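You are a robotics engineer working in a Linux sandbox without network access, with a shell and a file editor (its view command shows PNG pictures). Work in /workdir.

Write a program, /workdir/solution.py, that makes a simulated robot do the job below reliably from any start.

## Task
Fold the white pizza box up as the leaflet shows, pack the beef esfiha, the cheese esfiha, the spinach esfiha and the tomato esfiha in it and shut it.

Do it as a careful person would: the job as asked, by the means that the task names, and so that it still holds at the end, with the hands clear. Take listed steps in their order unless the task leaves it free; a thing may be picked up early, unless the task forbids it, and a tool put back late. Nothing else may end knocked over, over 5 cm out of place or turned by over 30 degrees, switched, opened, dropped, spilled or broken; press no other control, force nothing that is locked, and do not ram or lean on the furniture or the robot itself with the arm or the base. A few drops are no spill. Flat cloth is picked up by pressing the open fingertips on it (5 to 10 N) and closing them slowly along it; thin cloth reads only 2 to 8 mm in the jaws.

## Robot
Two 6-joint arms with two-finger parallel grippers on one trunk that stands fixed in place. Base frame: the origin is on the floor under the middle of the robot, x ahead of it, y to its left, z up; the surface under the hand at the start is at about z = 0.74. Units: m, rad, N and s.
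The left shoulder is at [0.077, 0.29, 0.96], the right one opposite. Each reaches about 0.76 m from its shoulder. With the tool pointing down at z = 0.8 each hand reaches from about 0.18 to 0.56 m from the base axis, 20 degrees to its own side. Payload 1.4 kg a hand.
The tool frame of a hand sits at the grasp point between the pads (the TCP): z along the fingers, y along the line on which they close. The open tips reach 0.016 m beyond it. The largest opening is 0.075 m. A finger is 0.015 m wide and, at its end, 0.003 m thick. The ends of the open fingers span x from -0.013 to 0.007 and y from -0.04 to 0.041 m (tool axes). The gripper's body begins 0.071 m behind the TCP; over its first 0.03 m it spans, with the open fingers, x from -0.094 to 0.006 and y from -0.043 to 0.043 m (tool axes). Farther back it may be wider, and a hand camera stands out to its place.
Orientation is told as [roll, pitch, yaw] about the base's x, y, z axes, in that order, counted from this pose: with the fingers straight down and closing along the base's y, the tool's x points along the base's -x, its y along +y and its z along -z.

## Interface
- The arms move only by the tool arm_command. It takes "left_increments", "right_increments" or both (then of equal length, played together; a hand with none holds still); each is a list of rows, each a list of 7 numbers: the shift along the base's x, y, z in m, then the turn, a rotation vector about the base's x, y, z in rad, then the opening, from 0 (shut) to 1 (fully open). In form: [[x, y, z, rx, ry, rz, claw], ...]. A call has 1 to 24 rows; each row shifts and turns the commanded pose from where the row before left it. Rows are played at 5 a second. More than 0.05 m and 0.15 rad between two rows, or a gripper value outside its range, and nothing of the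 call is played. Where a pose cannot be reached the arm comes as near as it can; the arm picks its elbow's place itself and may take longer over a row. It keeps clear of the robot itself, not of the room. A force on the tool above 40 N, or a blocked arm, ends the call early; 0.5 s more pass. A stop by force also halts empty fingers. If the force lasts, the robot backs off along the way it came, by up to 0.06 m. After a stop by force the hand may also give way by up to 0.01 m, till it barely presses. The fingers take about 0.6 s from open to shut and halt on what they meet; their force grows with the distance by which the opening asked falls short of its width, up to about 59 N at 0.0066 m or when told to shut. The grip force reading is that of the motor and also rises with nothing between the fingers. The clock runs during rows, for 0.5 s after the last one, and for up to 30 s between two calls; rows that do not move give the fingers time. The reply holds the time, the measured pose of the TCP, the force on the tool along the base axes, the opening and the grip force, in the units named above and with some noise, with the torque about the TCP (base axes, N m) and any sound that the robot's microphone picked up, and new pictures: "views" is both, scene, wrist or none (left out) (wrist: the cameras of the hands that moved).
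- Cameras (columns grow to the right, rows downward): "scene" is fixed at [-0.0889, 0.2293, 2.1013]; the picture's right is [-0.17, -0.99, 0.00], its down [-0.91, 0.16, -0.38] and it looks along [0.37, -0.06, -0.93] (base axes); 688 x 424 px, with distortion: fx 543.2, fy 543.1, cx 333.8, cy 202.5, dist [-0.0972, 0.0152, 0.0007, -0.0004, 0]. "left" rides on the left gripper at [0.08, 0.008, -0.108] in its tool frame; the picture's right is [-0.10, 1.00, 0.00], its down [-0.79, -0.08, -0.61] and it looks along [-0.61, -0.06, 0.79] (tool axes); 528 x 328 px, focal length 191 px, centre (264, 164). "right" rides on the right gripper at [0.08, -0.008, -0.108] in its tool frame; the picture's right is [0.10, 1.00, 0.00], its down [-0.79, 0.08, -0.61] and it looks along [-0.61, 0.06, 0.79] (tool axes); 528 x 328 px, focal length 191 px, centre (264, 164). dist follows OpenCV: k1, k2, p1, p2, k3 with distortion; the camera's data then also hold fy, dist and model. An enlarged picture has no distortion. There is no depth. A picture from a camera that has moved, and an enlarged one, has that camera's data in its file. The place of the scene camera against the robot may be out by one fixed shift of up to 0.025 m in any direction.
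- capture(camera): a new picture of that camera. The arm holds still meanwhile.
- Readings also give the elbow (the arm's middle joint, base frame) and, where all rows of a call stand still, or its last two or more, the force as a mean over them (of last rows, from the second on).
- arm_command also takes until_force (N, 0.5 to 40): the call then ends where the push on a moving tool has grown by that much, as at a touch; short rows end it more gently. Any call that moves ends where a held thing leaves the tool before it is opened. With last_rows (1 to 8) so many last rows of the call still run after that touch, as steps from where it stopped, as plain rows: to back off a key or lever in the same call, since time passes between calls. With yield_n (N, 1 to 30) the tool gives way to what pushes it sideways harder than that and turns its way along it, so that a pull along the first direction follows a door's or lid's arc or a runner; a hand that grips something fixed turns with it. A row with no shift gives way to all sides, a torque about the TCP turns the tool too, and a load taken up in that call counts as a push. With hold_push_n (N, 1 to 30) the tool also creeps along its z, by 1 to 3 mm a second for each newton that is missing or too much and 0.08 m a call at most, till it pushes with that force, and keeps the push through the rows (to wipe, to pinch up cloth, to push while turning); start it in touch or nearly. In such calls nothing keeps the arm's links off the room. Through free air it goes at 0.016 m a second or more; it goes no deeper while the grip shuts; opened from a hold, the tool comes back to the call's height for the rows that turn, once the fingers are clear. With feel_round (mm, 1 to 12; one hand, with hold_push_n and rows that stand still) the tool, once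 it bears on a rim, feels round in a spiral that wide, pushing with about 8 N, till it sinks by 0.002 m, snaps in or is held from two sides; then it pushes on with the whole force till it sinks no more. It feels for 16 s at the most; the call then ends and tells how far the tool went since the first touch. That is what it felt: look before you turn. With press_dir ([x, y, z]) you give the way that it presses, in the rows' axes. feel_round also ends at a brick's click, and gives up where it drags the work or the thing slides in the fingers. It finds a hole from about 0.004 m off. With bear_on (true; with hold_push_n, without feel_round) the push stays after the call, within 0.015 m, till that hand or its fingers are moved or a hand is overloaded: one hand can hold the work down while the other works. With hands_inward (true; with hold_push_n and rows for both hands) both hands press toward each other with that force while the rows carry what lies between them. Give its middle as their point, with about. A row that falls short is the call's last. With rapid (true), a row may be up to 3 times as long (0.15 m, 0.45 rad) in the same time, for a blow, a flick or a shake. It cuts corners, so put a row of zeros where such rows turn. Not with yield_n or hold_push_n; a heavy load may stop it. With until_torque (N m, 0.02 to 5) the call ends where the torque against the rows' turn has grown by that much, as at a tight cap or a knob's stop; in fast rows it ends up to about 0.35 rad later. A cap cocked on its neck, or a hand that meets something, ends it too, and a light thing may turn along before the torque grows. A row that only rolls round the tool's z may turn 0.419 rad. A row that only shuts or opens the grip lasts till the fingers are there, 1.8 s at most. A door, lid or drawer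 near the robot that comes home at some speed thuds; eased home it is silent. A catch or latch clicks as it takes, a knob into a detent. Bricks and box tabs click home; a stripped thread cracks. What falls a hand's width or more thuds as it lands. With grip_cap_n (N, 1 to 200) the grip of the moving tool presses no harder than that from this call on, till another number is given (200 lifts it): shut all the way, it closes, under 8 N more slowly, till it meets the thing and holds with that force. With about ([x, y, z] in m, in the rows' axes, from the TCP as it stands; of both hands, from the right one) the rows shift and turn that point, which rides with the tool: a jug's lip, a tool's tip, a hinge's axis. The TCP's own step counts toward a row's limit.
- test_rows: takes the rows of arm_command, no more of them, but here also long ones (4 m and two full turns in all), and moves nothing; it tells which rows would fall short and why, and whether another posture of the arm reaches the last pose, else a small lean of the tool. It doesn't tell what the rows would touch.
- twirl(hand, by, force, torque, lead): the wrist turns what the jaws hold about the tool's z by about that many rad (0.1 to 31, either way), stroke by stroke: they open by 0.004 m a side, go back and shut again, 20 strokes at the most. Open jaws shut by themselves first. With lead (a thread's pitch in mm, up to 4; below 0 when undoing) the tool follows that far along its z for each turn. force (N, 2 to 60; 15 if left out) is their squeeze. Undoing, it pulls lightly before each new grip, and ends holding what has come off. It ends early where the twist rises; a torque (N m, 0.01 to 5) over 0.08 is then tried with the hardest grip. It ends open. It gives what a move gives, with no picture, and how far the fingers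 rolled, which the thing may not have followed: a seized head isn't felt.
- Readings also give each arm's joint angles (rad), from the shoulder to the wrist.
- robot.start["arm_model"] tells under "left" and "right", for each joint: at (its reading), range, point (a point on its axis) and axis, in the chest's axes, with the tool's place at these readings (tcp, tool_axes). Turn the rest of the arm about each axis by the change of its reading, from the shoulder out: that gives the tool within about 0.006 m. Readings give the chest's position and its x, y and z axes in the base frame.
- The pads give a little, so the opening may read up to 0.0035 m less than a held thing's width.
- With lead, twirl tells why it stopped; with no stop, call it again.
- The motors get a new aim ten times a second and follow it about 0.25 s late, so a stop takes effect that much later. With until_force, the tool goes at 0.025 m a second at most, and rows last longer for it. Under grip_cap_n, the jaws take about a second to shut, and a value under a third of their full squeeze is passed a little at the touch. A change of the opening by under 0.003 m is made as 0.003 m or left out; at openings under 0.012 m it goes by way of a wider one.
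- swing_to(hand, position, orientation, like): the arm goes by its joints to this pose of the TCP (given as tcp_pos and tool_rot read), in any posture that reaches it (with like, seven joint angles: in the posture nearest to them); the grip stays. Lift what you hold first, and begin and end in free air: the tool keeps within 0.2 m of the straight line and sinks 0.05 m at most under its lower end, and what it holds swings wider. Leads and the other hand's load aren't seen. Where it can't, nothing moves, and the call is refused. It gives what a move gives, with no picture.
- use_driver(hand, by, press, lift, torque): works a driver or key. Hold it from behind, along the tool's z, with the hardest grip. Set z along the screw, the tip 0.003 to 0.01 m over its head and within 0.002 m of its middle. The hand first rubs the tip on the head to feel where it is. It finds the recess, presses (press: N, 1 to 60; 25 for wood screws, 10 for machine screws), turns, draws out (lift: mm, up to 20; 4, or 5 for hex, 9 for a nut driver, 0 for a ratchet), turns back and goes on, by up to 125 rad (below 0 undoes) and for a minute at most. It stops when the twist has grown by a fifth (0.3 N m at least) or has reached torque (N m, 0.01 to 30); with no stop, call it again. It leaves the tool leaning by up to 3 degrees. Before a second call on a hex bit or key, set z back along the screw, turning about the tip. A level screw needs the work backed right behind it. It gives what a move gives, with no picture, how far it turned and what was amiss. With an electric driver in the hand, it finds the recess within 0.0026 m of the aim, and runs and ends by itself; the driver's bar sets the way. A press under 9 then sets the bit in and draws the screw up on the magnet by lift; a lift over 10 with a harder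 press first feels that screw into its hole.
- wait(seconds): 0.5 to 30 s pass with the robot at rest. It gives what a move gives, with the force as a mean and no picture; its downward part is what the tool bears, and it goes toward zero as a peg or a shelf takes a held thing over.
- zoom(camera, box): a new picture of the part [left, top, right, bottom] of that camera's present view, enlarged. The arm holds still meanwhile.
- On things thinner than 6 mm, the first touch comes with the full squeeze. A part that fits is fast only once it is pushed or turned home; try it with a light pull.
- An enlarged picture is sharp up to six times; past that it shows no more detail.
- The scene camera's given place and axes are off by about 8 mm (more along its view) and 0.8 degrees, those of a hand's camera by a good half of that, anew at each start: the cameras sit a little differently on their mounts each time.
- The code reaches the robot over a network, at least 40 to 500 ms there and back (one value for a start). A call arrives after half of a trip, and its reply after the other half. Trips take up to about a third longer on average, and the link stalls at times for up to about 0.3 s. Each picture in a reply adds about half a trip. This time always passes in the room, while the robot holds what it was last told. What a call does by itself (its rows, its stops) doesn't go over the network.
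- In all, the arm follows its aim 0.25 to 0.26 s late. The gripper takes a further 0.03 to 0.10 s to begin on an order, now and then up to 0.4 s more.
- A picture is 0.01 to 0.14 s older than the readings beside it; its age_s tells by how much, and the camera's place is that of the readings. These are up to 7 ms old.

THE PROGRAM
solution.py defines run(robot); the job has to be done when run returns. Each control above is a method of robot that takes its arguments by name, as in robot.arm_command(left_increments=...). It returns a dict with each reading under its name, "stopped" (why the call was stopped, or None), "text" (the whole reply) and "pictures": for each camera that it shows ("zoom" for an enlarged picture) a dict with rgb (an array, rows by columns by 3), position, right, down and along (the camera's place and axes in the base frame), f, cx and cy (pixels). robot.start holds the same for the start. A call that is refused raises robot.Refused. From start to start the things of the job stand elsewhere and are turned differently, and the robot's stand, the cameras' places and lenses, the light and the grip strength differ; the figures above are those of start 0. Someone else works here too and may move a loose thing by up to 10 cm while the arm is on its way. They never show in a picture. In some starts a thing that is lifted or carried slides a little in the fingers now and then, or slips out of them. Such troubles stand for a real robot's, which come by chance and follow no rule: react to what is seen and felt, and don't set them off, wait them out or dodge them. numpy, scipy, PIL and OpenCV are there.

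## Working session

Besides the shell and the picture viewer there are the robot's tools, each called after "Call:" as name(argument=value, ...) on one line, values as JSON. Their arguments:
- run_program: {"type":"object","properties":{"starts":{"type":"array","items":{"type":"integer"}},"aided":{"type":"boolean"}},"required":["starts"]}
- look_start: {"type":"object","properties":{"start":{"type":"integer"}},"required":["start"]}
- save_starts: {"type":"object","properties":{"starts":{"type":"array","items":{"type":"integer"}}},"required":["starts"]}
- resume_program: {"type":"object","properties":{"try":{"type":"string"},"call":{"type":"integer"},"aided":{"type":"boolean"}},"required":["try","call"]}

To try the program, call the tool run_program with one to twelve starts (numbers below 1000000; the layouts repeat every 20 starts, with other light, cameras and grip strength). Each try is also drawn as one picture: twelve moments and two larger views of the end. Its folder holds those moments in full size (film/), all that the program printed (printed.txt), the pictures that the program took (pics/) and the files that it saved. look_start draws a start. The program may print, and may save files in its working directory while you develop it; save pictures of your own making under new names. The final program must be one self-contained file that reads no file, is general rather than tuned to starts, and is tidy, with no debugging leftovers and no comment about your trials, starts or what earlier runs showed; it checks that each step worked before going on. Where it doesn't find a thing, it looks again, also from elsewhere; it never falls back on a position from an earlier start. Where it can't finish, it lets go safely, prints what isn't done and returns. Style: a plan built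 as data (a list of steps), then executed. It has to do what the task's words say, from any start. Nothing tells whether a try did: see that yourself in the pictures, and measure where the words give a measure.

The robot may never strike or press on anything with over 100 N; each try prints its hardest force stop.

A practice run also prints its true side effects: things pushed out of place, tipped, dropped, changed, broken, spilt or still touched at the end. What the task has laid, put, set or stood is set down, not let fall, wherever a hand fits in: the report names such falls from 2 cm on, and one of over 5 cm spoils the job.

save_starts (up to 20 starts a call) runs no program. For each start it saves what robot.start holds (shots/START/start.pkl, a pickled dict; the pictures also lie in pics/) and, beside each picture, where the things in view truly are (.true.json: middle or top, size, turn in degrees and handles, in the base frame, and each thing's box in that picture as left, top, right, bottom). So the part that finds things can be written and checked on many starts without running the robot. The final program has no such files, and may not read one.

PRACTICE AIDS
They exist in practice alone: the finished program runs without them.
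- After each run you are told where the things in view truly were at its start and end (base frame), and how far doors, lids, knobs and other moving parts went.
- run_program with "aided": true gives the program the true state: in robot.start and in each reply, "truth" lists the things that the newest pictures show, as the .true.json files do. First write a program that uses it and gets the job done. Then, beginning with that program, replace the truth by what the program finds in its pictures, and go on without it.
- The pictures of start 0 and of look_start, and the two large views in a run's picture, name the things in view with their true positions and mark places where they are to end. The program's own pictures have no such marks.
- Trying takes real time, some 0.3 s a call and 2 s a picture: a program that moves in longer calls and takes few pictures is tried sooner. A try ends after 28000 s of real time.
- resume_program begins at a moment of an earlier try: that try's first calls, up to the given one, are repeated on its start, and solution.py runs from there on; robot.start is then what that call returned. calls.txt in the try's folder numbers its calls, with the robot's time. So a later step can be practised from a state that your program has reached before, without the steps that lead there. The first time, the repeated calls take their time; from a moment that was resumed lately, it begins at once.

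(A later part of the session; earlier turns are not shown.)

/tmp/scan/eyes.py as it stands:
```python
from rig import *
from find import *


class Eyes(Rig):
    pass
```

```bash
cd /workdir/dev; cat steps.py main.py rig.py
```

```text
from job import *

# words: what the step is called. action, part: the method that does it, and what on.
# folds: the angles at which a try may leave them; the last is the aim. slack: how far short of its aim the first fold may stay.
# home: where the box best stands for the step (x, y, yaw).
Step = namedtuple('Step', 'words action part folds slack home')
WALLS, LID = (.37, .13, -3), (.365, .1, 0)
UPRIGHT = 0, 22, 45, 68, 110, 89
# Stages follow each other; the steps of one stage may go in any order.
# They keep the leaflet's order, except that the wings are folded while the lid still lies on the table:
# on a raised lid a hand has no room to bend them far enough to stay.
PLAN = [
    [Step(f'raise the {words} side wall', 'raise_side', (name,), {name: UPRIGHT}, 6, WALLS) for words, name in (('far', 'sideF'), ('near', 'sideN'))],
    [Step(f'fold in the {words} ear', 'fold_ear', (name,), {name: UPRIGHT}, 5, WALLS)
     for words, name in (('far front', 'fearF'), ('far back', 'bearF'), ('near front', 'fearN'), ('near back', 'bearN'))],
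    [Step('roll the front wall over the ears', 'roll_front', (),
          dict(inner=(0, 0, 1, 4, 28, 57, 70, 60, 98), top=(0, 0, 1, 20, 48, 52, 25, 60, 81), front=(0, 20, 43, 50, 52, 52, 52, 75, 90)), 14, WALLS)],
    [Step(f'fold in the {words} wing', 'crease_wing', (name,), {name: UPRIGHT}, 11, LID) for words, name in (('far', 'wingF'), ('near', 'wingN'))],
    [Step('raise the back wall and the lid', 'raise_lid', (), dict(back=(0, 12, 25, 35), lid=(0, 0, 2, 9)), 12, LID)],
    [Step('fold in the flap', 'crease_flap', (), dict(flap=(0, 0, 22, 45, 68, 68, 68, 68), back=(8, 22, 30, 26, 4, 14, 36, 26)), 12, LID)],
    [Step(f'pack the {name} esfiha', 'pack', (name,), {}, 0, LID) for name in FILLINGS],
    [Step('shut the lid', 'shut', (),
          dict(lid=(9, 9, 15, 30, 45, 58, 78, 78, 86, 86, 94), back=(15, 35, 45, 47, 52, 58, 86, 86, 87, 87, 88),
               flap=(68, 68, 68, 68, 68, 72, 68, -7, 88, 88, 86), wingN=(90,) * 8 + (-7, 90, 90), wingF=(90,) * 8 + (90, -7, 90)), 11, LID)],
    [Step('press the lid down', 'press_lid', (), dict(lid=(86, 94), back=(87, 88)), 3.5, LID)],
]
EASY, MOST_TRIES = 1.7, 8


class Worker(Job):
    """Takes the steps of the plan: makes room for each, does it, and looks whether it is done."""

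    def done(self, step, tries=0):
        if step.action == 'pack':
            return self.in_box(*step.part) and (step.part[0] in self.set_down or tries > 2)
        short = [angles[-1] - self.world.angles[name] for name, angles in step.folds.items()]
        return short[0] < step.slack + min(3 * max(tries - 1, 0), 6) and max(short) < 40

    def cost(self, step, base):
        """How hard a step is with the box at this place."""
        here, self.world.base = self.world.base, base
        cost = next(getattr(self, step.action)(*step.part))
        self.world.base = here
        return cost

    def room(self, places):
        """How much room the card has at these places: to the stands, the robot, the table's edge and the tray."""
        card = card_cloud(np.eye(4), self.world.angles)[::17]
        pts = apply(places, card)
        x, high = pts[..., 0], card[:, 2] > .025
        room = [self.far - .008 - x.max(-1), x[..., high].min(-1, initial=1) - .18, np.minimum(x.mean(-1), places[..., 0, 3]) - self.near - .05]
        if self.tray is not None:
            room.append((np.abs(apply(inv(self.tray), pts[..., ~high, :])[..., :2]) - TRAY).max(-1).min(-1) - .015)
        return np.min(room, 0)

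    def make_room(self, step, cost):
        """Slides the box to a place where a step is easier, if there is one."""
        W = self.world
        g = grid(np.arange(.29, .54, .01), np.arange(.02, .3, .015), np.arange(-21, 22, 7))
        places = box_pose(g[:, 0], g[:, 1], g[:, 2] * DEG)
        g = (g - step.home) / (.03, .06, 12)
        odds = np.where(self.room(places) > 0, (g ** 2).sum(1), np.inf)
        best, least = (cost - .4, None), min(self.room(W.base), 0) - .003
        for _ in range(14):
            i = odds.argmin()
            if best[0] < EASY - .4 or odds[i] == np.inf:
                break
            odds += 3 * np.exp(-((g - g[i]) ** 2).sum(1) * 2)
            odds[i] = np.inf
            if self.room(W.base @ self.way_to(places[i])).min() > least:
                cost = self.cost(step, places[i])
                self.trace('place', None, None, (np.round(g[i] * (30, 60, 12) + vec(1000, 1000, 1) * step.home), round(cost, 1)))
                if cost < best[0]:
                    best = min(best, (cost + max(next(self.slide(places[i])) - 1.5, 0), places[i]), key=lambda place: place[0])
        if best[1] is not None:
            self.do(self.slide(best[1]))
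            self.survey()

    def do(self, action):
        if next(action) > HOPELESS / 2:
            raise Trouble('the hands cannot get at it')
        next(action, None)

    def attempt(self, step, cost):
        W, caution = self.world, 0
        before = {name: W.angles[name] for name in step.folds}
        try:
            if cost > EASY and self.standing():
                self.make_room(step, cost)
            self.do(getattr(self, step.action)(*step.part))
            W.doubt(**{name: (angles[-1], 7) for name, angles in step.folds.items()})
        except Trouble as trouble:
            print(f'While trying to {step.words}: {trouble}.')
            caution = (W.caution + .004) * isinstance(trouble, OutOfReach)
            self.back_off()
            W.doubt(.01, 3, **{k: (None, 10) for name in step.folds for k in lineage(name)})
        W.caution = 0
        guesses = [before] + [dict(zip(step.folds, angles)) for angles in zip(*step.folds.values())]
        self.survey(guesses)
        if step.folds and not self.done(step):
            self.survey(guesses, 1 + self.failures % 3)
        W.caution = caution

    def prepare(self):
        self.find_blank()
        self.learn_arm('left')
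        self.find_stands()
        self.learn_arm('right')
        self.find_tray()
        self.find_edge()

    def take(self, stage):
        tries = {step.words: 0 for step in stage}
        while todo := [step for step in stage if not self.done(step, tries[step.words])]:
            costs = []
            while len(costs) < len(todo) and min(costs, default=np.inf) > EASY:
                costs.append(self.cost(todo[len(costs)], self.world.base))
            step = todo[np.round(costs, 1).argmin()]
            self.failures = tries[step.words]
            if self.failures == MOST_TRIES:
                raise Trouble(f'{MOST_TRIES} tries to {step.words} have failed')
            self.attempt(step, min(costs) + 2 * (self.failures in (3, 6)))
            tries[step.words] += 1
            self.failures = 0


def run(robot):
    worker, stages = Worker(robot), list(PLAN)
    try:
        worker.prepare()
        while stages:
            worker.take(stages[0])
            stages.pop(0)
        print('The box is folded, packed and shut.')
    except Exception as trouble:
        worker.back_off()
        left = [step.words for stage in stages for step in stage if not worker.done(step)]
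        print(f'Stopped: {trouble}. Not done:', '; '.join(left))
from find import *

FLEX = vec(.06, .06, .06, .5, .5, .5) * DEG
FELL_SHORT = re.compile(r'(left|right) hand out of reach.*?row (\d+).*?short by ([\d.]+) m')
PARK = {'left': pose(down(20), [.27, .45, .98]), 'right': pose(down(-20), [.27, -.42, .96])}


class Trouble(Exception):
    pass


class OutOfReach(Trouble):
    pass


class Rig:
    """Moves the hands to true poses and keeps the world model up to date."""

    def __init__(self, robot):
        self.robot, self.last = robot, robot.start
        self.world = World(robot.start)
        self.aim = {h: read_pose(robot.start, h) for h in HANDS}
        self.goal = {h: self.aim[h].copy() for h in HANDS}
        self.grip = dict.fromkeys(HANDS, WIDE)
        self.push = dict.fromkeys(HANDS, vec(0, 0, 0))
        self.near, self.far, self.tray, self.food = 0, 1, None, {}
        self.holding, self.carrying, self.clicks = {}, (), 0

    def call(self, name, **kw):
        try:
            reply = getattr(self.robot, name)(**kw)
        except self.robot.Refused as refusal:
            raise Trouble(str(refusal)) from refusal
        if 'left_tcp_pos' in reply:
            self.last = reply
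            self.world.note(reply)
        self.clicks += str(reply.get('heard')).count('click')
        return reply

    def command(self, h, T, force):
        ch = self.world.chain[h]
        return ch.forward(np.clip(pressing(self.world, h, ch.solve(T)[0], force), *(ch.range + (.015, -.015)).T))

    def play(self, paths, step=.03, turn=.12, carrying=False, **kw):
        """paths: hand -> list of (true pose, opening or None, force), played together."""
        rows, leg_of, start = {h: [] for h in paths}, [], dict(self.aim)
        for k, points in enumerate(zip(*paths.values())):
            legs = {}
            for h, (T, grip, force) in zip(paths, points):
                aim, grip = self.command(h, T, vec(*force)), self.grip[h] if grip is None else grip
                legs[h] = aim[:3, 3] - self.aim[h][:3, 3], rotvec(aim[:3, :3] @ self.aim[h][:3, :3].T), self.grip[h], grip
                self.aim[h], self.goal[h], self.grip[h], self.push[h] = aim, T, grip, vec(*force)
            n = int(max(max(np.linalg.norm(s) / step, np.linalg.norm(r) / turn) for s, r, _, _ in legs.values())) + 1
            leg_of += [k] * n
            for h, (s, r, g0, g1) in legs.items():
                rows[h] += [[*(s / n).tolist(), *(r / n).tolist(), float(np.clip((g0 + (g1 - g0) * (i + 1) / n) / WIDE, 0, 1))] for i in range(n)]
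        for i in range(0, len(leg_of), 24):
            reply = self.call('arm_command', **{h + '_increments': r[i:i + 24] for h, r in rows.items()}, **kw)
            short = {h: (i + int(k), float(m)) for h, k, m in FELL_SHORT.findall(reply['text'])}
            if why := reply['stopped']:
                at = re.search(r'row (\d+)', why)
                at = min(i + (int(at[1]) - 1 if at else 23), len(leg_of) - 1)
                for h in rows:
                    self.aim[h], self.goal[h] = self.world.read[h], self.world.tool(h)
                    self.push[h], self.grip[h] = NONE, rows[h][at][6] * WIDE
                if carrying or 'left the tool' not in why:
                    raise Trouble(why)
                return self.play({h: path[leg_of[at]:] for h, path in paths.items()}, step, turn, **kw)
            if any(m + np.linalg.norm(np.sum(rows[h][k:i + 24] + [[0] * 7], 0)[:3]) > .009 for h, (k, m) in short.items()):
                for h in rows:
                    played = np.array(rows[h][:min(short.values())[0]])
                    played[-1, :6] *= max(1 - short.get(h, (0, 0))[1] / (np.linalg.norm(played[-1, :3]) + 1e-6), 0)
                    self.aim[h], self.goal[h] = reduce(nudged, played, start[h]), self.world.tool(h)
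                    self.grip[h] = played[-1, 6] * WIDE
                raise OutOfReach('a pose is out of reach')

    def go(self, h, T, grip=None, force=NONE, **kw):
        self.play({h: [(T, grip, force)]}, **kw)

    def tool(self, h):
        """The true pose of a tool, with the bending of the links under its load."""
        ch, T = self.world.chain[h], self.world.tool(h)
        J = ch.jacobian(ch.solve(T)[0], apply(T, TIP))
        bend = -J @ (FLEX * (self.push[h] @ J[:3]))
        return placed(rot(bend[3:]) @ T[:3, :3], TIP, apply(T, TIP) + bend[:3])

    def heading(self, h, at):
        to = at - self.world.chain[h].points[0]
        return np.degrees(np.arctan2(to[1], to[0]))

    def stance(self, h, T=None, grip=None, force=NONE):
        return Stance(self.world, h, self.goal[h] if T is None else T, self.grip[h] if grip is None else grip, force=force)

    def others(self, leave=()):
        """Points on the leaflets' stands, the tray's rim and the esfihas."""
        pts = [grid([self.far + .02], np.arange(-.3, .7, .012), np.arange(TABLE + .008, 1.02, .012))]
        pts += [apply(self.tray, TRAY_RIM)] if self.tray is not None else []
        return np.vstack(pts + [at + FOOD_POINTS for name, at in self.food.items() if name not in leave])

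    def cloud(self, *states, leave=()):
        """What stands up from the table: the card as it is and in these other states, and the other things."""
        W = self.world
        pts = np.vstack([card_cloud(W.base, {**W.angles, **state}, leave) for state in ({},) + states] + [self.others(leave)])
        return cKDTree(pts[pts[:, 2] > TABLE + 2 * CARD])

    def route(self, h, start, T, grip, arm):
        """Poses that lead from start to T (up, over by the joints, down) past the other arm, or None."""
        ch, cloud = self.world.chain[h], self.cloud()
        ends = []
        for end in (start, T):
            home = unit((ch.points[0] - end[:3, 3]) * (1, 1, 0))
            steps = [(0, 0)] + [(up, back) for up in (.03, .065, .11, .17, .25) for back in (0, .3, .7)]
            shifts = np.array([up * (UP + back * home) for up, back in steps])
            S = Stance(self.world, h, moved(end, np.linspace(0, shifts, 9)), grip)
            room, things = np.minimum(S.own, S.gap_to_arm(arm)), S.gap_to_things(cloud, tips=-1)
            if end is T and room[0, 0] < -.006:
                return None
            free = room.min(0) > min(room[0, 0], .003) - .003
            free[0] = things[0, 0] > .02
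            cost = np.linalg.norm(shifts, axis=1) + vec(*steps)[:, 1] * .1 + np.clip(min(things[0, 0], .01) - things.min(0), 0, 1) * 30
            ends.append([(S.q[-1, i], cost[i], room[-1, i]) for i in np.flatnonzero(free)])
        park = ch.solve(PARK[h])[0]
        ways = [(ca + cb + .3 * len(via), [qa] + via + [qb], min(ra, rb)) for qa, ca, ra in ends[0] for qb, cb, rb in ends[1] for via in ([], [park])]
        best = np.inf, None
        for cost, stops, room in sorted(ways, key=lambda way: way[0])[:120]:
            if cost > best[0]:
                break
            q = np.vstack([np.linspace(p, r, int((np.abs(r - p) / (.07, .07, .1, .13, .13, .14)).max()) + 2)[1:] for p, r in zip(stops, stops[1:])])
            S = Stance(self.world, h, None, grip, np.r_[stops[:1], q])
            gap = min(S.body.min(), S.gap_to_arm(arm).min())
            if gap > min(room, .005) - .003:
                things = S.gap_to_things(cloud, tips=-1).min()
                cost += squeeze(max(gap, 0), .035) * .4 + squeeze(things, .02)
                if things > .003 and cost < best[0]:
                    best = cost, list(S.T) + [T]
        return best[1]

    def travel(self, **targets):
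        """Takes hands to (pose, opening), one after the other, parking one or both in between where they would meet."""
        parks = [[]] + [[(h, (PARK[h], None)) for h in hands] for hands in (HANDS[:1], HANDS[1:], HANDS, HANDS[::-1])]
        for moves in [park + list(targets.items())[::order] for park in parks for order in (1, -1)[:len(targets)]]:
            at, grips, paths = dict(self.goal), dict(self.grip), []
            for h, (T, grip) in moves:
                grip = grips[h] if grip is None else grip
                path = self.route(h, at[h], T, max(grips[h], grip), self.stance(other(h), at[other(h)], grips[other(h)]))
                if path is None or self.push[h].any():
                    break
                paths.append({h: [(p, grip if i else None, NONE) for i, p in enumerate(path)]})
                at[h], grips[h] = T, grip
            else:
                for path in paths:
                    self.play(path, step=.049, turn=.149)
                return
        raise Trouble('no clear way for the hands')

    def back_off(self):
        """Sets down what is carried, lets go, and draws the hands back."""
        for h in sorted(HANDS, key=lambda h: h in self.holding):
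            pressed_down = self.holding.pop(h, [NONE])[0][2] < 0
            if self.carrying and .04 < self.last[h + '_opening'] < .062:
                place = min(self.carrying, key=lambda T: np.linalg.norm((T - self.goal[h])[:2, 3]))
                with suppress(Trouble):
                    self.play({h: [(moved(place, UP * z), None, NONE) for z in (max((self.goal[h] - place)[2, 3], 0), .004, 0)]})
            T, grip = self.tool(h), min(max(self.grip[h], self.last[h + '_opening'] + .012, .025), WIDE)
            ways = moved(T, vec(UP * .015 - T[:3, 2] * .035, UP * .04, (.02, 0, .035))[int(pressed_down):])
            with suppress(Trouble):
                self.play({h: [(T, None, NONE)] * 2 + [(T, grip, NONE)] * 4})
            with suppress(Trouble):
                self.go(h, ways[np.minimum(self.stance(h, ways).own, .01).argmax()], grip_cap_n=200)
        self.carrying = ()

    def picture(self, h):
        """A view from a hand at rest. An idle hand's aim is drawn toward its reading, so that the two don't drift apart."""
        self.call('wait', seconds=.5)
        for hand in HANDS:
            read, aim = self.world.read[hand], self.aim[hand]
            off = np.r_[(read - aim)[:3, 3], rotvec(read[:3, :3] @ aim[:3, :3].T)]
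            if not self.push[hand].any():
                self.aim[hand] = nudged(aim, off * np.clip(np.linalg.norm(off * (1, 1, 1, .2, .2, .2)) / .008, .2, 1))
        return self.world.view(h, self.call('capture', camera=h)['pictures'][h])

    def in_world(self, T):
        """Poses given in the box's axes (z from the table) as poses in the base frame."""
        return moved(self.world.base, -UP * CARD / 2) @ T
```

```bash
cd /workdir/dev; cat eyes.py space.py
```

```text
from rig import *

# Where to look for the esfihas: how far before the stands, y, and the hand's yaw.
FOOD_LOOKS = (.2, -.2, 80), (.2, -.32, 70), (.2, -.08, 80), (.17, -.25, 0), (.31, -.25, 0), (.25, -.42, 50)
# Where to look at the box from: the hand, its distance and its yaw.
BOX_LOOKS = ('left', .2, 0), ('left', .17, -60), ('right', .17, 60), ('left', .24, 50)


class Eyes(Rig):
    """Finds things with the hands' cameras."""

    def look_from(self, h, at, distance, yaw, slant=0):
        """A view with the fingers pointing at a place from this far, as nearly at this slant as the arm can."""
        heading, g = self.heading(h, at), grid((-25, 0, 25), (0, 8, 16, 24, 32, 40), (-40, -20, 0, 20, 40), (1, .8, 1.25))
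        T = placed(down(yaw + g[:, 0], g[:, 1], heading + g[:, 2]), np.outer(distance * g[:, 3], (-.12, 0, 1)), at)
        S = self.stance(h, T, WIDE)
        cost = ((g - (0, 0, 0, 1)) ** 2 / vec(60, np.inf, 90, .4) ** 2).sum(1) + 8 * (1 - T[:, :3, 2] @ down(yaw, slant, yaw)[:, 2])
        cost += squeeze(S.own, .02) + squeeze(S.gap_to_things(self.cloud(), tips=-1, most=.02), .02)
        targets = {other(h): (PARK[other(h)], None), h: (T[cost.argmin()], WIDE)}
        try:
            self.travel(**targets)
        except Trouble:
            self.back_off()
            self.travel(**targets)
        return self.picture(h)

    def locate(self, view, places, guesses=()):
        """Fits the box where it is believed to be, failing that at other places, then with other guesses at its folds.
        Gives the fit, or None."""
        W = self.world
        best = W.fit(view, 2)
        if best.share < .72:
            _, pts, along, free = rim_points(W.base, W.angles, view.prior[:3, 3])
            view.T, before = view.prior, W.P.copy()
            starts = best_places(view, places, apply(inv(W.base), pts), along @ W.base[:3, :3], free, .016, 5)
            W.doubt(.015, 4)
            elsewhere = max((W.fit(view, 1, T) for T in starts), key=lambda fit: fit.score)
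            if elsewhere.score > best.score + 6:
                best = elsewhere
            else:
                W.P = before
        for guess in guesses:
            if best.share < .72:
                fit = W.fit(view, int(best.share < .66), best.base, {**best.angles, **guess})
                best = fit if fit.score > best.score + 2 else best
        best = best.among([{k: W.angles[k] for guess in guesses for k in guess}, *guesses])
        self.trace('locate', None, None, (round(best.share, 2), round(best.score), round(best.lead, 1)))
        if best.share > .5 and best.score > 10:
            W.accept(best)
            return best
        return None

    def nearby(self):
        """Poses to which someone may have moved the box."""
        shifts = grid(*[np.arange(-.12, .121, .012)] * 2, np.arange(-32, 33, 4))
        return self.world.base @ pose(spin(UP, shifts[:, 2]), shifts * (1, 1, 0))

    def find_blank(self):
        W = self.world
        places = box_pose(*grid(np.arange(.15, .7, .015), np.arange(-.15, .45, .015), np.radians(np.arange(-48, 49, 4))).T)
        W.doubt(.05, 10)
        found = any(self.locate(W.view(h, self.last['pictures'][h]), places) for h in HANDS)
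        for y, tilt in ((.3, 0), (.15, 25), (.35, 25)):
            if not found:
                self.travel(right=(PARK['right'], WIDE), left=(pose(down(0, tilt), (.3, y, 1.02)), WIDE))
                found = self.locate(self.picture('left'), places)
        if not found:
            raise Trouble('no pizza box is to be seen')
        self.far = card_cloud(W.base, W.angles)[:, 0].max() + .02

    def learn_arm(self, h):
        """Looks at the flat blank in several postures, and at the fingertips, to learn where the hand truly is."""
        W, side, tips = self.world, np.sign(self.world.chain[h].points[0][1]), []
        for v, distance, roll in ((.07, .15, 0), (0, .09, 65), (.04, .04, 20), (0, .1, -60), (.09, .1, -20)):
            at = apply(W.base, vec(0, v * side, 0))
            self.locate(self.look_from(h, at, distance, self.heading(h, at) + roll * side), self.nearby())
            tips.append(self.call('zoom', camera=h, box=[170, 110, 358, 227])['pictures']['zoom'])
        W.see_tips(h, tips)

    def find_stands(self):
        W, views = self.world, []
        for v, yaw in ((.12, -80), (.05, 80), (.25, -70), (.15, 0)):
            views.append(self.look_from('left', apply(W.base, vec(0, v, 0)), .2, yaw))
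            self.locate(views[-1], self.nearby())
            if len(views) > 1 and (far := foot_of_stands(views, card_cloud(W.base, W.angles))):
                self.far = far
                return
        raise Trouble('the free part of the table is not to be made out')

    def find_edge(self):
        """Looks ahead from close to the robot for the table's near edge."""
        W, views = self.world, []
        for h, y in (('right', -.14), ('left', .44), ('left', .14)):
            self.travel(**{other(h): (PARK[other(h)], None), h: (pose(down(), (.245, y, .9)), WIDE)})
            views.append(self.picture(h))
        self.near = table_edge(views, np.r_[card_cloud(W.base, W.angles), self.others()], self.far)
        self.trace('table', None, None, (self.near, self.far))

    def food_in(self, view):
        found = find_food(view, self.far)
        self.food.update(found)
        return found

    def look_for_food(self, *names):
        """Looks at these esfihas where they were last seen, and then all over the table and into the box."""
        W, missing = self.world, set(names)
        last = [self.food[name] for name in names if name in self.food]
        looks = [('right', np.mean(last, 0), .2 if len(names) > 1 else .13, 80)] if last else []
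        looks += [('right', vec(self.far - x, y, TABLE), .22, yaw) for x, y, yaw in FOOD_LOOKS] + [('left', W.base[:3, 3], .2, 0)]
        for h, at, distance, yaw in looks:
            view = self.look_from(h, at, distance, yaw)
            missing -= set(self.food_in(view))
            if not missing:
                return view
        raise Trouble('no ' + ' or '.join(sorted(missing)) + ' esfiha is to be seen')

    def find_tray(self):
        for _ in range(2):
            view = self.look_for_food(*FILLINGS)
        self.tray = find_tray(view, np.array(list(self.food.values())))
        self.trace('food', None, None, None)

    def survey(self, guesses=(), first=0):
        """Sees where the box stands and, looking on till a view decides it, which guess at some folds is right.
        The lid's height is seen aslant."""
        W, folds, found = self.world, {k for guess in guesses for k in guess}, False
        W.doubt(.004, 1.2)
        for k, (h, distance, yaw) in enumerate(BOX_LOOKS[first:] + BOX_LOOKS[:first]):
            at = card_cloud(W.base, W.angles, set(PANELS) - folds if folds and k + first else ()).mean(0) * (1, 1, 0) + UP * TABLE
            at, slant = (apply(W.base, vec(0, .12, .06)), 24) if 'back' in folds else (at, 0)
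            with suppress(Trouble):
                view = self.look_from(h, at, distance, yaw, slant)
                if fit := self.locate(view, self.nearby(), guesses):
                    found = True
                    self.food_in(view)
                    if fit.lead > 3:
                        return
                    W.doubt(**dict.fromkeys(folds, (None, 7)))
        if not found:
            raise Trouble('the box is not to be seen')

    def see(self, h):
        """Checks from close by that the box is where it was, and sets the hand right against it."""
        W = self.world
        W.doubt(.001, .2)
        fit = W.fit(self.picture(h), 1)
        self.trace('see', None, None, (round(fit.share, 2), round(fit.score)))
        if fit.share < .4:
            raise Trouble('the box is not where it was')
        W.accept(fit)
from world import *

TIP = vec(0, 0, .016)
WIDE = .075
NONE = vec(0, 0, 0)
STIFFNESS = vec(165, 305, 280, 15.5, 14, 10)
# Balls (link, x, y, z, radius in mm) that stand for an upright arm and its hand; those off the middle plane come in pairs.
BALLS = [(1, 0, 0, 0, 56), (1, 0, 0, 90, 42), (1, 0, 0, 180, 42),
         (2, -1, 0, 270, 71), (2, -51, 0, 351, 42), (2, -55, 0, 448, 35), (2, -59, 0, 509, 50),
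         (3, -122, 0, 558, 34), (3, -125, 0, 592, 33), (3, -139, 15, 579, 19),
         (4, -64, 0, 573, 32), (4, -63, 0, 595, 33),
         (5, -42, 0, -95, 26), (5, -45, 32, -70, 20), (5, -90, 57, -59, 6), (5, 0, 57, -61, 8), (5, -95, 12, -82, 6),
         (5, 86, 0, -120, 24), (5, 41, 0, -114, 12),
         (6, -53, 23, -51, 7), (6, -20, 6, -30, 12), (6, -1, 3, 0, 10)]
BALLS = np.array([(j, x, s * y, z, r) for j, x, y, z, r in BALLS for s in ((1, -1) if y else (1,))]) / (1, 1000, 1000, 1000, 1000)
LINK, RADIUS = BALLS[:, 0].astype(int), BALLS[:, 4]


@lru_cache(None)
def hand_skin(opening, step=.011):
    """Points on the skin of a hand, in tool coordinates."""
    pts = []
    for part in hand_shapes(opening):
        for a, b, c in part[ConvexHull(part).simplices]:
            n = int(max(np.linalg.norm(e) for e in (a - b, b - c, c - a)) / step) + 1
            pts += [a + (b - a) * i / n + (c - a) * j / n for i in range(n + 1) for j in range(n + 1 - i)]
    pts = np.array(pts)
    return pts[np.unique(np.round(pts / step), axis=0, return_index=True)[1]]


def _card_points(step=.005):
    pts = {}
    for name, (_, _, _, outline) in PANELS.items():
        lo, hi = outline.min(0) + 1e-4, outline.max(0) - 1e-4
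        flat = grid(*[np.linspace(a, b, int((b - a) / step) + 2) for a, b in zip(lo, hi)], [0])
        pts[name] = flat[inside(outline, flat)]
    return pts


CARD_POINTS = _card_points()


def card_cloud(base, angles, leave=()):
    poses = panel_poses(base, angles)
    return np.vstack([apply(poses[k], pts) for k, pts in CARD_POINTS.items() if k not in leave])


def pressing(world, h, q, force):
    """The joint angles to ask for so that the soft arm truly stands at q and there presses with its fingertips."""
    ch, told = world.chain[h], world.command_for(h, q)
    if force.any():
        told += (ch.jacobian(q, apply(ch.forward(q), TIP))[..., :3, :] * force[..., None]).sum(-2) / STIFFNESS
    return told


class Stance:
    """An arm at some true tool poses (or true joint angles): how much room it has there, in m."""

    def __init__(self, world, h, T=None, opening=0., q=None, force=NONE):
        ch = world.chain[h]
        q, spare = ch.solve(T) if q is None else (q, np.inf)
        told = pressing(world, h, q, force)
        self.q, self.T, self.opening, self.caution = q, ch.forward(q), opening, world.caution
        limits = .1 * np.minimum(told - ch.range[:, 0], ch.range[:, 1] - told).min(-1)
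        self.reach = np.minimum(np.minimum(spare, ch.solve(ch.forward(told))[1]), limits) - world.caution
        F = ch.frames(np.stack([q, told]))
        links = [f @ inv(upright) @ pose(p=ch.stack[1]) for f, upright in zip(F, ch.upright[:5])] + [F[5] @ ch.tool] * 2
        balls = BALLS[:, 1:4] + np.outer((LINK == 6) * np.sign(BALLS[:, 2]), (0, opening / 2, 0))
        self.balls = np.concatenate([apply(link, balls[LINK == j]) for j, link in enumerate(links)], -2)
        wrist, r = self.balls[..., LINK > 2, :], RADIUS[LINK > 2]
        platform = np.linalg.norm(wrist - np.clip(wrist, *PLATFORM[:2]), axis=-1) - PLATFORM[2]
        shoulder = np.linalg.norm(wrist[..., None, :] - self.balls[..., None, :2, :], axis=-1) - RADIUS[:2]
        foot = ch.points[0] * (1, 1, 0)
        pedestal = np.linalg.norm(wrist - np.clip(wrist, foot + UP * .87, foot + UP), axis=-1) - .048
        self.body = (np.minimum(np.minimum(platform, pedestal), shoulder.min(-1)) - r).min((0, -1)) - .005 - world.caution
        self.own = np.minimum(self.reach, self.body)

    def part(self, which):
        some = copy(self)
        some.T, some.balls = self.T[which], self.balls[:, which]
        return some

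    def gap_to_arm(self, arm):
        """The least gap to the other arm, over all of that arm's poses."""
        gaps = []
        for mine, theirs in zip(self.balls, arm.balls):
            b = theirs.reshape(-1, 3)
            d = np.sqrt(np.maximum(dot(mine, mine)[..., None] + dot(b, b) - 2 * mine @ b.T, 0))
            gaps.append(((d - np.resize(RADIUS, len(b))).min(-1) - RADIUS).min(-1))
        return np.minimum(*gaps) - .005 - self.caution

    def gap_to_things(self, cloud, tips=.025, most=.03):
        """The least gap to a cloud of points and, but for the fingertips, to the table."""
        skin = hand_skin(round(self.opening, 3))
        pts = apply(self.T, skin)
        gap = (pts[..., skin[:, 2] < TIP[2] - tips, 2] - TABLE - CARD).min(-1, initial=most)
        arm, r = self.balls[0][..., (LINK > 1) & (LINK < 5), :], RADIUS[(LINK > 1) & (LINK < 5)]
        gap = np.minimum(gap, (arm[..., 2] - r - TABLE).min(-1))
        if cloud.n:
            gap = np.minimum(gap, cloud.query(pts, distance_upper_bound=most)[0].min(-1) - .003)
            gap = np.minimum(gap, (cloud.query(arm, distance_upper_bound=.1)[0] - r).min(-1))
        return np.minimum(gap, most)


def squeeze(gap, wanted):
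    """A cost that rises as a gap falls under what is wanted, steeply once it is gone."""
    return np.maximum(1 - gap / wanted, 0) ** 2 + np.maximum(-gap, 0) * 1000
```

```bash
cd /workdir/dev; cat world.py find.py | head -260; cat devrig.py | head -120
```

```text
from vis import *

HANDS = ('left', 'right')
ARM = {'left': 0, 'right': 30}
BOX, FOLD, STATES = 60, 66, 66 + len(FOLDS)
PLAY = vec(.25, .12, .15, .3, .35, .3) * DEG
APEX = vec(.005, .001, .0155)
PLATFORM = vec(-.3, -.424, .798), vec(.139, .424, .85), .024


def other(h):
    return HANDS[h == 'left']


class World:
    """A Kalman filter over the arms' errors, the cameras' mounts, the box's pose and its folds.
    For each arm the state holds four terms for each joint (offset, slope, sag, play) and the camera's shift and turn."""

    def __init__(self, start):
        self.chain = {h: Chain(start, h) for h in HANDS}
        self.mount = {h: inv(read_pose(start, h)) @ View(start['pictures'][h]).given for h in HANDS}
        self.q = {h: self.chain[h].at.copy() for h in HANDS}
        self.seen_at = dict(self.q)
        self.opening = {h: .075 for h in HANDS}
        self.read = {h: read_pose(start, h) for h in HANDS}
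        self.x = np.zeros(STATES)
        arm = np.r_[vec(1.3, 1.5, 1.5, 3, 1.5, 3) * DEG, vec(1, 1, 1, 1, 1, .7) * DEG, vec(0, .08, .15, 1, 2, 0) * DEG, PLAY, [.003] * 3, [.4 * DEG] * 3]
        self.P = np.diag(np.r_[arm, arm, np.zeros(STATES - BOX)] ** 2)
        for h in HANDS:
            self.x[ARM[h] + 12:ARM[h] + 18] = vec(0, .1, .1, .4, -.5, 0) * DEG
            s, along = slice(ARM[h] + 24, ARM[h] + 27), self.mount[h][:3, 2]
            self.P[s, s] += np.outer(along, along) * .006 ** 2
        self.base = box_pose(.4, .15, 0)
        self.angles = dict.fromkeys(FOLDS, 0.)
        self.caution = 0

    def note(self, reply):
        for h in HANDS:
            self.q[h] = np.array(reply[h + '_joint angles'])[JOINTS]
            self.opening[h], self.read[h] = reply[h + '_opening'], read_pose(reply, h)

    def _terms(self, h, q):
        """How the joints' true angles depend on the state: offset, slope, sag under gravity, play."""
        ch = self.chain[h]
        F = ch.frames(q)
        P = [apply(f, p) for f, p in zip(F, ch.points)]
        masses = [(1.3, (P[1] + P[2]) / 2), (.9, (P[2] + P[3]) / 2), (.45, (P[3] + P[4]) / 2), (.4, P[5]), (.7, apply(F[5] @ ch.tool, [-.04, 0, -.1]))]
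        load = [np.cross(sum(9.81 * m * (c - P[j]) for m, c in masses[max(j - 1, 0):]), F[j][..., :3, :3] @ ch.axes[j])[..., 2] for j in range(6)]
        return np.stack([np.ones_like(q), q - vec(.5, .7, 1.3, .9, 1.57, 0), np.stack(load, -1), np.ones_like(q)], -2)

    def joint_error(self, h, q):
        return (self._terms(h, q) * self.x[ARM[h]:ARM[h] + 24].reshape(4, 6)).sum(-2)

    def _jacobian(self, h, point):
        """How a point of a hand shifts, and how the hand turns, with the arm's part of the state."""
        q = self.q[h]
        return np.tile(self.chain[h].jacobian(q + self.joint_error(h, q), point), 4) * self._terms(h, q).ravel()

    def true_of(self, h, T, q):
        """Where the tool truly is when it reads T at the joint angles q."""
        ch = self.chain[h]
        return ch.forward(q + self.joint_error(h, q)) @ inv(ch.forward(q)) @ T

    def tool(self, h):
        return self.true_of(h, self.read[h], self.q[h])

    def command_for(self, h, true):
        """The joint readings at which the joints truly stand at these angles."""
        return true - self.joint_error(h, true - self.joint_error(h, true))

    def camera_mount(self, h):
        return nudged(self.mount[h], self.x[ARM[h] + 24:ARM[h] + 30])

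    def view(self, h, pic):
        """A hand's view, placed as well as is known, with the Jacobian of its pose. A joint's play is forgotten as it moves."""
        v, q, i = View(pic), self.q[h], ARM[h]
        keep, s = np.exp(-np.abs(q - self.seen_at[h]) / .6 - .05), slice(i + 18, i + 24)
        self.seen_at[h] = q
        self.x[s] *= keep
        self.P[s] *= keep[:, None]
        self.P[:, s] *= keep
        self.P[s, s] += np.diag(PLAY ** 2 * (1 - keep ** 2))
        tool = self.true_of(h, v.given @ inv(self.mount[h]), q)
        v.T = v.prior = tool @ self.camera_mount(h)
        v.A = np.zeros((6, STATES))
        v.A[:, i:i + 24] = self._jacobian(h, v.T[:3, 3])
        v.A[:, i + 24:i + 30] = np.kron(np.eye(2), tool[:3, :3])
        v.hidden = self._robot_in(v, h)
        return v

    def _robot_in(self, v, own):
        """The part of a hand's view that the robot hides."""
        mask = np.zeros(v.gray.shape, 'u1')
        parts = [grid((.1, .165), (y, y + .09), (.775, .875)) for y in np.arange(-.45, .44, .09)]
        parts += [apply(self.tool(own), shape) for shape in hand_shapes(self.opening[own])[:-2]]
        h, ball = other(own), grid(*[(-.036, .036)] * 3)
        tool, ch = self.tool(h), self.chain[h]
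        P = [apply(f, p) for f, p in zip(ch.frames(self.q[h] + self.joint_error(h, self.q[h])), ch.points)]
        parts += [apply(tool, shape) for shape in hand_shapes(self.opening[h])]
        parts += [np.r_[a + ball, b + ball] for a, b in zip(P, P[1:] + [apply(tool, [-.045, 0, -.15])])]
        for part in parts:
            px, depth = v.project(part)
            if (depth > .02).sum() > 2:
                hull = cv2.convexHull(np.int32(np.clip(px[depth > .02], -5000, 5000)))
                cv2.fillConvexPoly(mask, hull, 1)
                cv2.polylines(mask, [hull], True, 1, int(np.clip(.007 * v.f / depth.max(), 3, 40)))
        return mask > 0

    def doubt(self, shift=0., turn=0., **folds):
        """Allows for the box having moved (m, degrees); folds: name=(angle, spread), in degrees."""
        self.P[[BOX, BOX + 1, BOX + 5], [BOX, BOX + 1, BOX + 5]] += vec(shift, shift, turn * DEG) ** 2
        for name, (angle, spread) in folds.items():
            i = FOLD + FOLDS.index(name)
            self.angles[name], self.P[i], self.P[:, i] = self.angles[name] if angle is None else angle, 0, 0
            self.P[i, i] = (spread * DEG) ** 2

    def fit(self, view, rounds, base=None, angles=None):
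        """Fits a view, from the present belief or from another pose and other folds of the box, with so many rounds of search."""
        w, U = np.linalg.eigh(self.P)
        L, A = U * np.sqrt(np.maximum(w, 0)), np.vstack([view.A, np.eye(STATES)[BOX:]])
        noise = np.eye(len(A), 6) * ([.0003] * 3 + [.08 * DEG] * 3)
        fit = Fit(view, self.base if base is None else base, angles or self.angles, np.hstack([A @ L, noise]))
        fit.gain = L @ fit.basis[:, :STATES].T
        return fit.search(rounds) if rounds else fit.refine()

    def accept(self, fit):
        fit.set(fit.z)
        self.x[:BOX] += (fit.gain @ fit.z)[:BOX]
        self.P = self.P - fit.gain @ (np.eye(len(fit.z)) - fit.cov) @ fit.gain.T
        self.base, self.angles = fit.base, fit.angles

    def correct(self, d, H, K):
        self.x[:BOX] += d[:BOX]
        self.base, self.P = nudged(self.base, d[BOX:]), self.P - K @ H @ self.P

    def touched(self, h, point, too_high, spread):
        """Learns from a point of a hand, in the base frame, that was believed higher than it is."""
        H = np.zeros((1, STATES))
        H[0, ARM[h]:ARM[h] + 24] = self._jacobian(h, point)[2]
        K = self.P @ H.T / (H @ self.P @ H.T + spread ** 2)
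        self.correct(-K[:, 0] * too_high, H, K)

    def see_tips(self, h, pics):
        """Places a hand's camera against the open fingertips, as most of these pictures show them: shadows may mislead."""
        v = View(pics[0], self.camera_mount(h))
        tips = (APEX + [0, self.opening[h] / 2, 0]) * vec((1, -1, 1), (1, 1, 1))
        found = [[at for pic in pics if (at := dark_apex(View(pic).gray, px))] for px in v.project(tips)[0]]
        if not all(found):
            return
        seen = np.ravel([np.median(places, 0) for places in found])

        def shown(d):
            v.T = nudged(self.camera_mount(h), d)
            return v.project(tips)[0].ravel()
        s, d, H = slice(ARM[h] + 24, ARM[h] + 30), np.zeros(STATES), np.zeros((4, STATES))
        for _ in range(3):
            H[:, s] = np.array([(shown(d[s] + e) - shown(d[s])) / 1e-4 for e in np.eye(6) * 1e-4]).T
            K = self.P @ H.T @ np.linalg.inv(H @ self.P @ H.T + np.eye(4) * .7 ** 2)
            d = K @ (seen - shown(d[s]) + H @ d)
        if np.abs(seen - shown(d[s])).max() < 3 and d[s] @ np.linalg.solve(self.P[s, s], d[s]) < 25:
            self.correct(d, H, K)
from space import *

FOOD_RADIUS, FOOD_HEIGHT, FOOD_FLOOR = .027, .017, TABLE + .004
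# Each filling's red less green and green less blue, as shares of the crust's red less blue. Glare leaves these as they are.
FILLINGS = {'beef': (.4, .1), 'cheese': (.3, 1), 'spinach': (-.4, .45), 'tomato': (1.15, .1)}
FOOD_POINTS = np.vstack([spin(UP, np.arange(0, 360, 15)) @ vec(r, 0, FOOD_HEIGHT) for r in (.009, .018, FOOD_RADIUS)])
TRAY = vec(.15, .0775)
TRAY_CORNERS = vec((1, 1, 1), (-1, 1, 1), (-1, -1, 1), (1, -1, 1)) * (*TRAY, .006)
TRAY_SIDES = np.roll(TRAY_CORNERS, -1, 0) - TRAY_CORNERS
TRAY_RIM = (TRAY_CORNERS[:, None] + TRAY_SIDES[:, None] * np.linspace(.01, .99, 30)[:, None]).reshape(-1, 3)


def brightening(views, xs, things):
    """How much brighter the bare table gets at each x, for each y in each view; nan where it is not seen."""
    ys, steps = np.arange(-.35, .62, .005), []
    bare = cKDTree(things[:, :2]).query(grid(xs, ys), distance_upper_bound=.012)[0].reshape(len(xs), -1) > 1
    for v in views:
        (before, seen), (behind, seen_too) = (v.from_above(xs + d, ys, TABLE) for d in (-.005, .005))
        steps.append(np.where(seen & seen_too & bare, np.clip(np.log((behind.mean(2) + 10) / (before.mean(2) + 10)), -.7, .7), np.nan))
    return np.hstack(steps)


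def foot_of_stands(views, card):
    """Where the bright leaflets rise from the table behind the card, or None."""
    xs = np.arange(card[:, 0].max() - .01, .95, .002)
    steps = brightening(views, xs, card)
    step = np.nansum(steps, 1) / (np.isfinite(steps).sum(1) + 25)
    return xs[step.argmax()] if step.max() > .15 else None


def table_edge(views, things, far):
    """Where the table's top follows on its dark front; the robot's own front if no edge is to be seen."""
    xs = np.arange(.17, far - .3, .002)
    steps = brightening(views, xs, things)
    nearly = maximum_filter1d(np.nan_to_num(steps), 5, axis=0)
    step = vec(*(np.percentile(row[seen], 35) if seen.sum() > 30 else 0 for row, seen in zip(nearly, np.isfinite(steps))))
    return xs[step > .9 * step.max()].mean() if step.max() > .305 else PLATFORM[1][0]


def find_food(view, far):
    """The esfihas that a view shows whole and not too aslant, as round blots of colour of their size: filling -> place."""
    step = .0015
    xs, ys = np.arange(.1, far + .04, step), np.arange(-.55, .45, step)
    rgb, seen = view.from_above(xs, ys, FOOD_FLOOR + FOOD_HEIGHT * .55)
    light = rgb.sum(2)
    rgb = (rgb + 4) / np.median(rgb[seen & (light >= np.percentile(light[seen], 80))] + 4, axis=0)
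    blots = binary_fill_holes(cv2.morphologyEx(np.uint8((rgb.min(2) < .7 * rgb.max(2)) & seen), cv2.MORPH_CLOSE, np.ones((5, 5))))
    offsets = grid(*[np.arange(-25, 26)] * 2).reshape(51, 51, 2) * step
    r = np.linalg.norm(offsets, axis=2) / FOOD_RADIUS
    disc, round_it = r < .95, (r > 1.15) & (r < 1.35)
    match = cv2.filter2D(np.float32(blots), -1, np.float32(disc / disc.sum() - round_it / round_it.sum()))[25:-25, 25:-25]
    found = {}
    while match.max() > .6:
        i, j = np.unravel_index(match.argmax(), match.shape)
        match[max(i - 25, 0):i + 26, max(j - 25, 0):j + 26] = 0
        patch = np.s_[i:i + 51, j:j + 51]
        off = offsets[blots[patch] & (r < 1.3)].mean(0)
        at = np.r_[off + (xs[i + 25], ys[j + 25]), FOOD_FLOOR]
        ray = unit(at - view.T[:3, 3])
        on_top = np.linalg.norm(offsets - off + ray[:2] / ray[2] * FOOD_HEIGHT * .4, axis=2) / FOOD_RADIUS
        filling, crust = (np.median(rgb[patch][part], axis=0) for part in (on_top < .55, (on_top > .8) & (on_top < .97)))
        if seen[patch][r < 1].mean() > .93 and ray[2] < -.55 and .65 < crust[1] / crust[0] < 1 and crust[2] < .9 * crust[1]:
            hue = -np.diff(filling) / (crust[0] - crust[2])
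            found.setdefault(min(FILLINGS, key=lambda k: np.linalg.norm(hue - FILLINGS[k])), at)
    return found


def find_tray(view, food):
    """The tray's pose: where its outline lies best on the view's edges, under the esfihas."""
    g = grid(*[np.arange(-.09, .091, .006)] * 2, np.radians(np.arange(-90, 90, 3)))
    places = box_pose(*(g + np.r_[food.mean(0)[:2], 0]).T)
    places = places[(np.abs(apply(inv(places), food)[..., :2]) < TRAY - .02).all((1, 2))]
    return best_places(view, places, TRAY_RIM, np.repeat(TRAY_SIDES, 30, 0), np.zeros(120, bool), .008, 1)[0] if len(places) else None


def lies_still(before, after, at):
    """Whether the esfiha that one view shows at this place lies there in another view too, however aslant.
    It goes by hue, which shadows don't change."""
    def hues(view, reach):
        steps = np.arange(-reach, reach + 1) * .002
        rgb = view.from_above(at[0] + steps, at[1] + steps, FOOD_FLOOR + FOOD_HEIGHT * .6)[0]
        return np.diff(rgb) / (rgb.mean(2, keepdims=True) + 20)
    then = hues(before, 15)
    unlike = cv2.matchTemplate(hues(after, 40), then, cv2.TM_SQDIFF) / (then ** 2).sum()
    return unlike.min() < .4 and np.linalg.norm(vec(*np.unravel_index(unlike.argmin(), unlike.shape)) - 25) * .002 < .009
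from devlib import *
from steps import *
import pickle, os, time
np.set_printoptions(linewidth=200, suppress=True, precision=1, legacy='1.25')
class DevRig(Worker):
    mute=('prise','felt','in','rise','roll','down','carry','tuck','home','twisted','over','see','locate','tips','place')
    cheat=loud=False
    def __init__(self, robot, resume=None):
        self.log=[]; self.spent={}; self.n=0; self.known={}; self.out=open('trace.txt','w'); self.brief=open('brief.txt','w')
        if resume:
            d=pickle.load(open(resume,'rb'))
            class Fake: start=d['start']
            Job.__init__(self,Fake); self.robot=robot; self.start=d['start']
            for k,v in d['world'].items(): setattr(self.world,k,v)
            W=self.world
            if len(W.x)>STATES: k=np.r_[:60,66:len(W.x)]; W.x,W.P=W.x[k],W.P[np.ix_(k,k)]
            for k,v in d['rig'].items():
                if k not in('mute','things','carrying','loud'): setattr(self,k,v)
            if 'left_tcp_pos' in robot.start: self.last=robot.start; self.world.note(robot.start)
        else:
            Job.__init__(self,robot); self.start=robot.start
        self.reply=robot.start; self.t0=time.time()
    def p(self,*a,quiet=False):
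        print(*a,file=self.out,flush=True)
        if not quiet: print(*a,file=self.brief,flush=True)
        if str(a[0]).startswith(('GAVE','TIME')) or self.loud and not quiet: print(*a)
    def mark(self,name):
        w={k:v for k,v in vars(self.world).items() if k not in('chain',)}
        r={k:v for k,v in vars(self).items() if k not in('brief','spent','robot','world','log','start','out','reply','last','t0')}
        pickle.dump(dict(start=self.start,world=w,rig=r),open(f'state_{self.n}.pkl','wb')); self.p(f'== {name} @{self.n} {time.time()-self.t0:.0f}s')
    def call(self,name,**kw):
        W=self.world
        before=dict(x=W.x.copy(),P=W.P.astype('f4'),base=W.base.copy(),angles=dict(W.angles),seen_at=dict(W.seen_at)) if name in('capture','zoom') else None
        t=time.time(); r=Job.call(self,name,**kw); self.n+=1; self.spent[name]=self.spent.get(name,0)+time.time()-t
        self.log.append((self.n,name,{k:v for k,v in kw.items() if 'incr' not in k},{k:v for k,v in r.items() if k!='pictures'},before,r.get('pictures'),{h:a.copy() for h,a in self.aim.items()}))
        self.reply=r
        if r.get('stopped'): self.p('STOP',self.n,r['stopped'][:90])
        for line in r['text'].split('\n'):
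            if any(w in line.lower() for w in('sound','click','thud','heard','out of reach')): self.p('HEARD',self.n,line.replace('hand out of reach, approached as far as the arm can','')[:100],quiet='reach' in line)
        for k,x in things(r).items():
            if 'esfiha' in k or k=='white pizza box':
                c=vec(*x['centre']); d=c-self.known.get(k,c); self.known[k]=c
                if np.linalg.norm(d)>.012: self.p('MOVED',self.n,k[:11],np.round(d*1000),quiet=bool(self.carrying))
        return r
    def tip(self,h,point=TIP):
        return apply(inv(self.world.base)@self.tool(h),point)*1000+[0,0,1.5]
    def angs(self):
        old=getattr(self,'_angs',{}); new=true_angles(self.reply); ch={k:a for k,a in new.items() if abs(a-old.get(k,0))>1}
        self._angs={**old,**ch}; return ' '.join('%s=%d'%(k,round(a)) for k,a in ch.items())
    def off(self):
        B=true_box(self.reply); W=self.world
        return '' if B is None else np.r_[(W.base-B)[:2,3]*1000,np.degrees(rotvec(W.base[:3,:3]@B[:3,:3].T)[2])]
    def trace(self,tag,h,point,extra):
        q=tag in self.mute
        if tag=='food': extra=' '.join('%s%s'%(k[0],np.round((p-self.known.get(k+' esfiha',p))[:2]*1000)) for k,p in self.food.items())
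        if tag=='table': extra='%.3f %.3f'%extra
        if h is None: self.p(self.n,tag,extra,self.off() if tag in('see','locate') else '',quiet=q); return
        self.p(self.n,tag,h[0],self.tip(h,point),'F',np.round(self.world.base[:3,:3].T@self.last[h+'_force']),extra,self.angs(),self.off(),quiet=q)
    def survey(self,*a):
        r=Worker.survey(self,*a); W=self.world
        old=getattr(self,'_told',{}); T=true_angles(self.reply) or W.angles
        self.p(self.n,'box',np.round(np.r_[W.base[:2,3]*1000,np.degrees(rotvec(W.base[:3,:3])[2])]),self.off(),' '.join('%s=%d(%+d)'%(k,round(a),round(W.angles[k]-a)) for k,a in T.items() if abs(a-old.get(k,0))>2 or abs(W.angles[k]-a)>6)); self._told={**old,**T}
        if self.cheat: sync(self)
        return r
    def attempt(self,step,cost):
        self.mark(f'{step.words} {cost:.1f}'); Worker.attempt(self,step,cost)
    def go_on(self,first=None,last=99):
        try:
            if first is None: self.prepare()
            for stage in PLAN[first or 0:last]: self.take(stage)
            self.mark('end')
        except Trouble as e: self.p('GAVE UP',e)
        finally: self.save()
    def back_off(self):
        import sys; self.p(self.n,'BACK OFF',str(sys.exc_info()[1])[:80]); Worker.back_off(self)
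    def save(self):
        self.p('TIME %.0f cpu %.0f sim %.0f'%(time.time()-self.t0,time.process_time(),self.last['time_s']),{k:round(v) for k,v in self.spent.items()})
        pickle.dump(self.log,open('log.pkl','wb'))
def sync(A):
    B=true_box(A.reply)
    if B is not None: A.world.base=B
    A.world.angles.update(true_angles(A.reply))
def resumed(robot,run,n=None):
    import glob
    files=glob.glob(f'/workdir/runs/{run:03d}_*/state_{n if n else "*"}.pkl'); q=np.r_[robot.start['left_joint angles'],robot.start['right_joint angles']]
    def far(f):
        w=pickle.load(open(f,'rb'))['world']['q']; return np.abs(np.r_[w['left'],w['right']]-q[JOINTS+[7+j for j in JOINTS]]).max()
    f=min(files,key=far); A=DevRig(robot,resume=f); A.p('from',f,round(far(f),3)); A.angs(); return A
```

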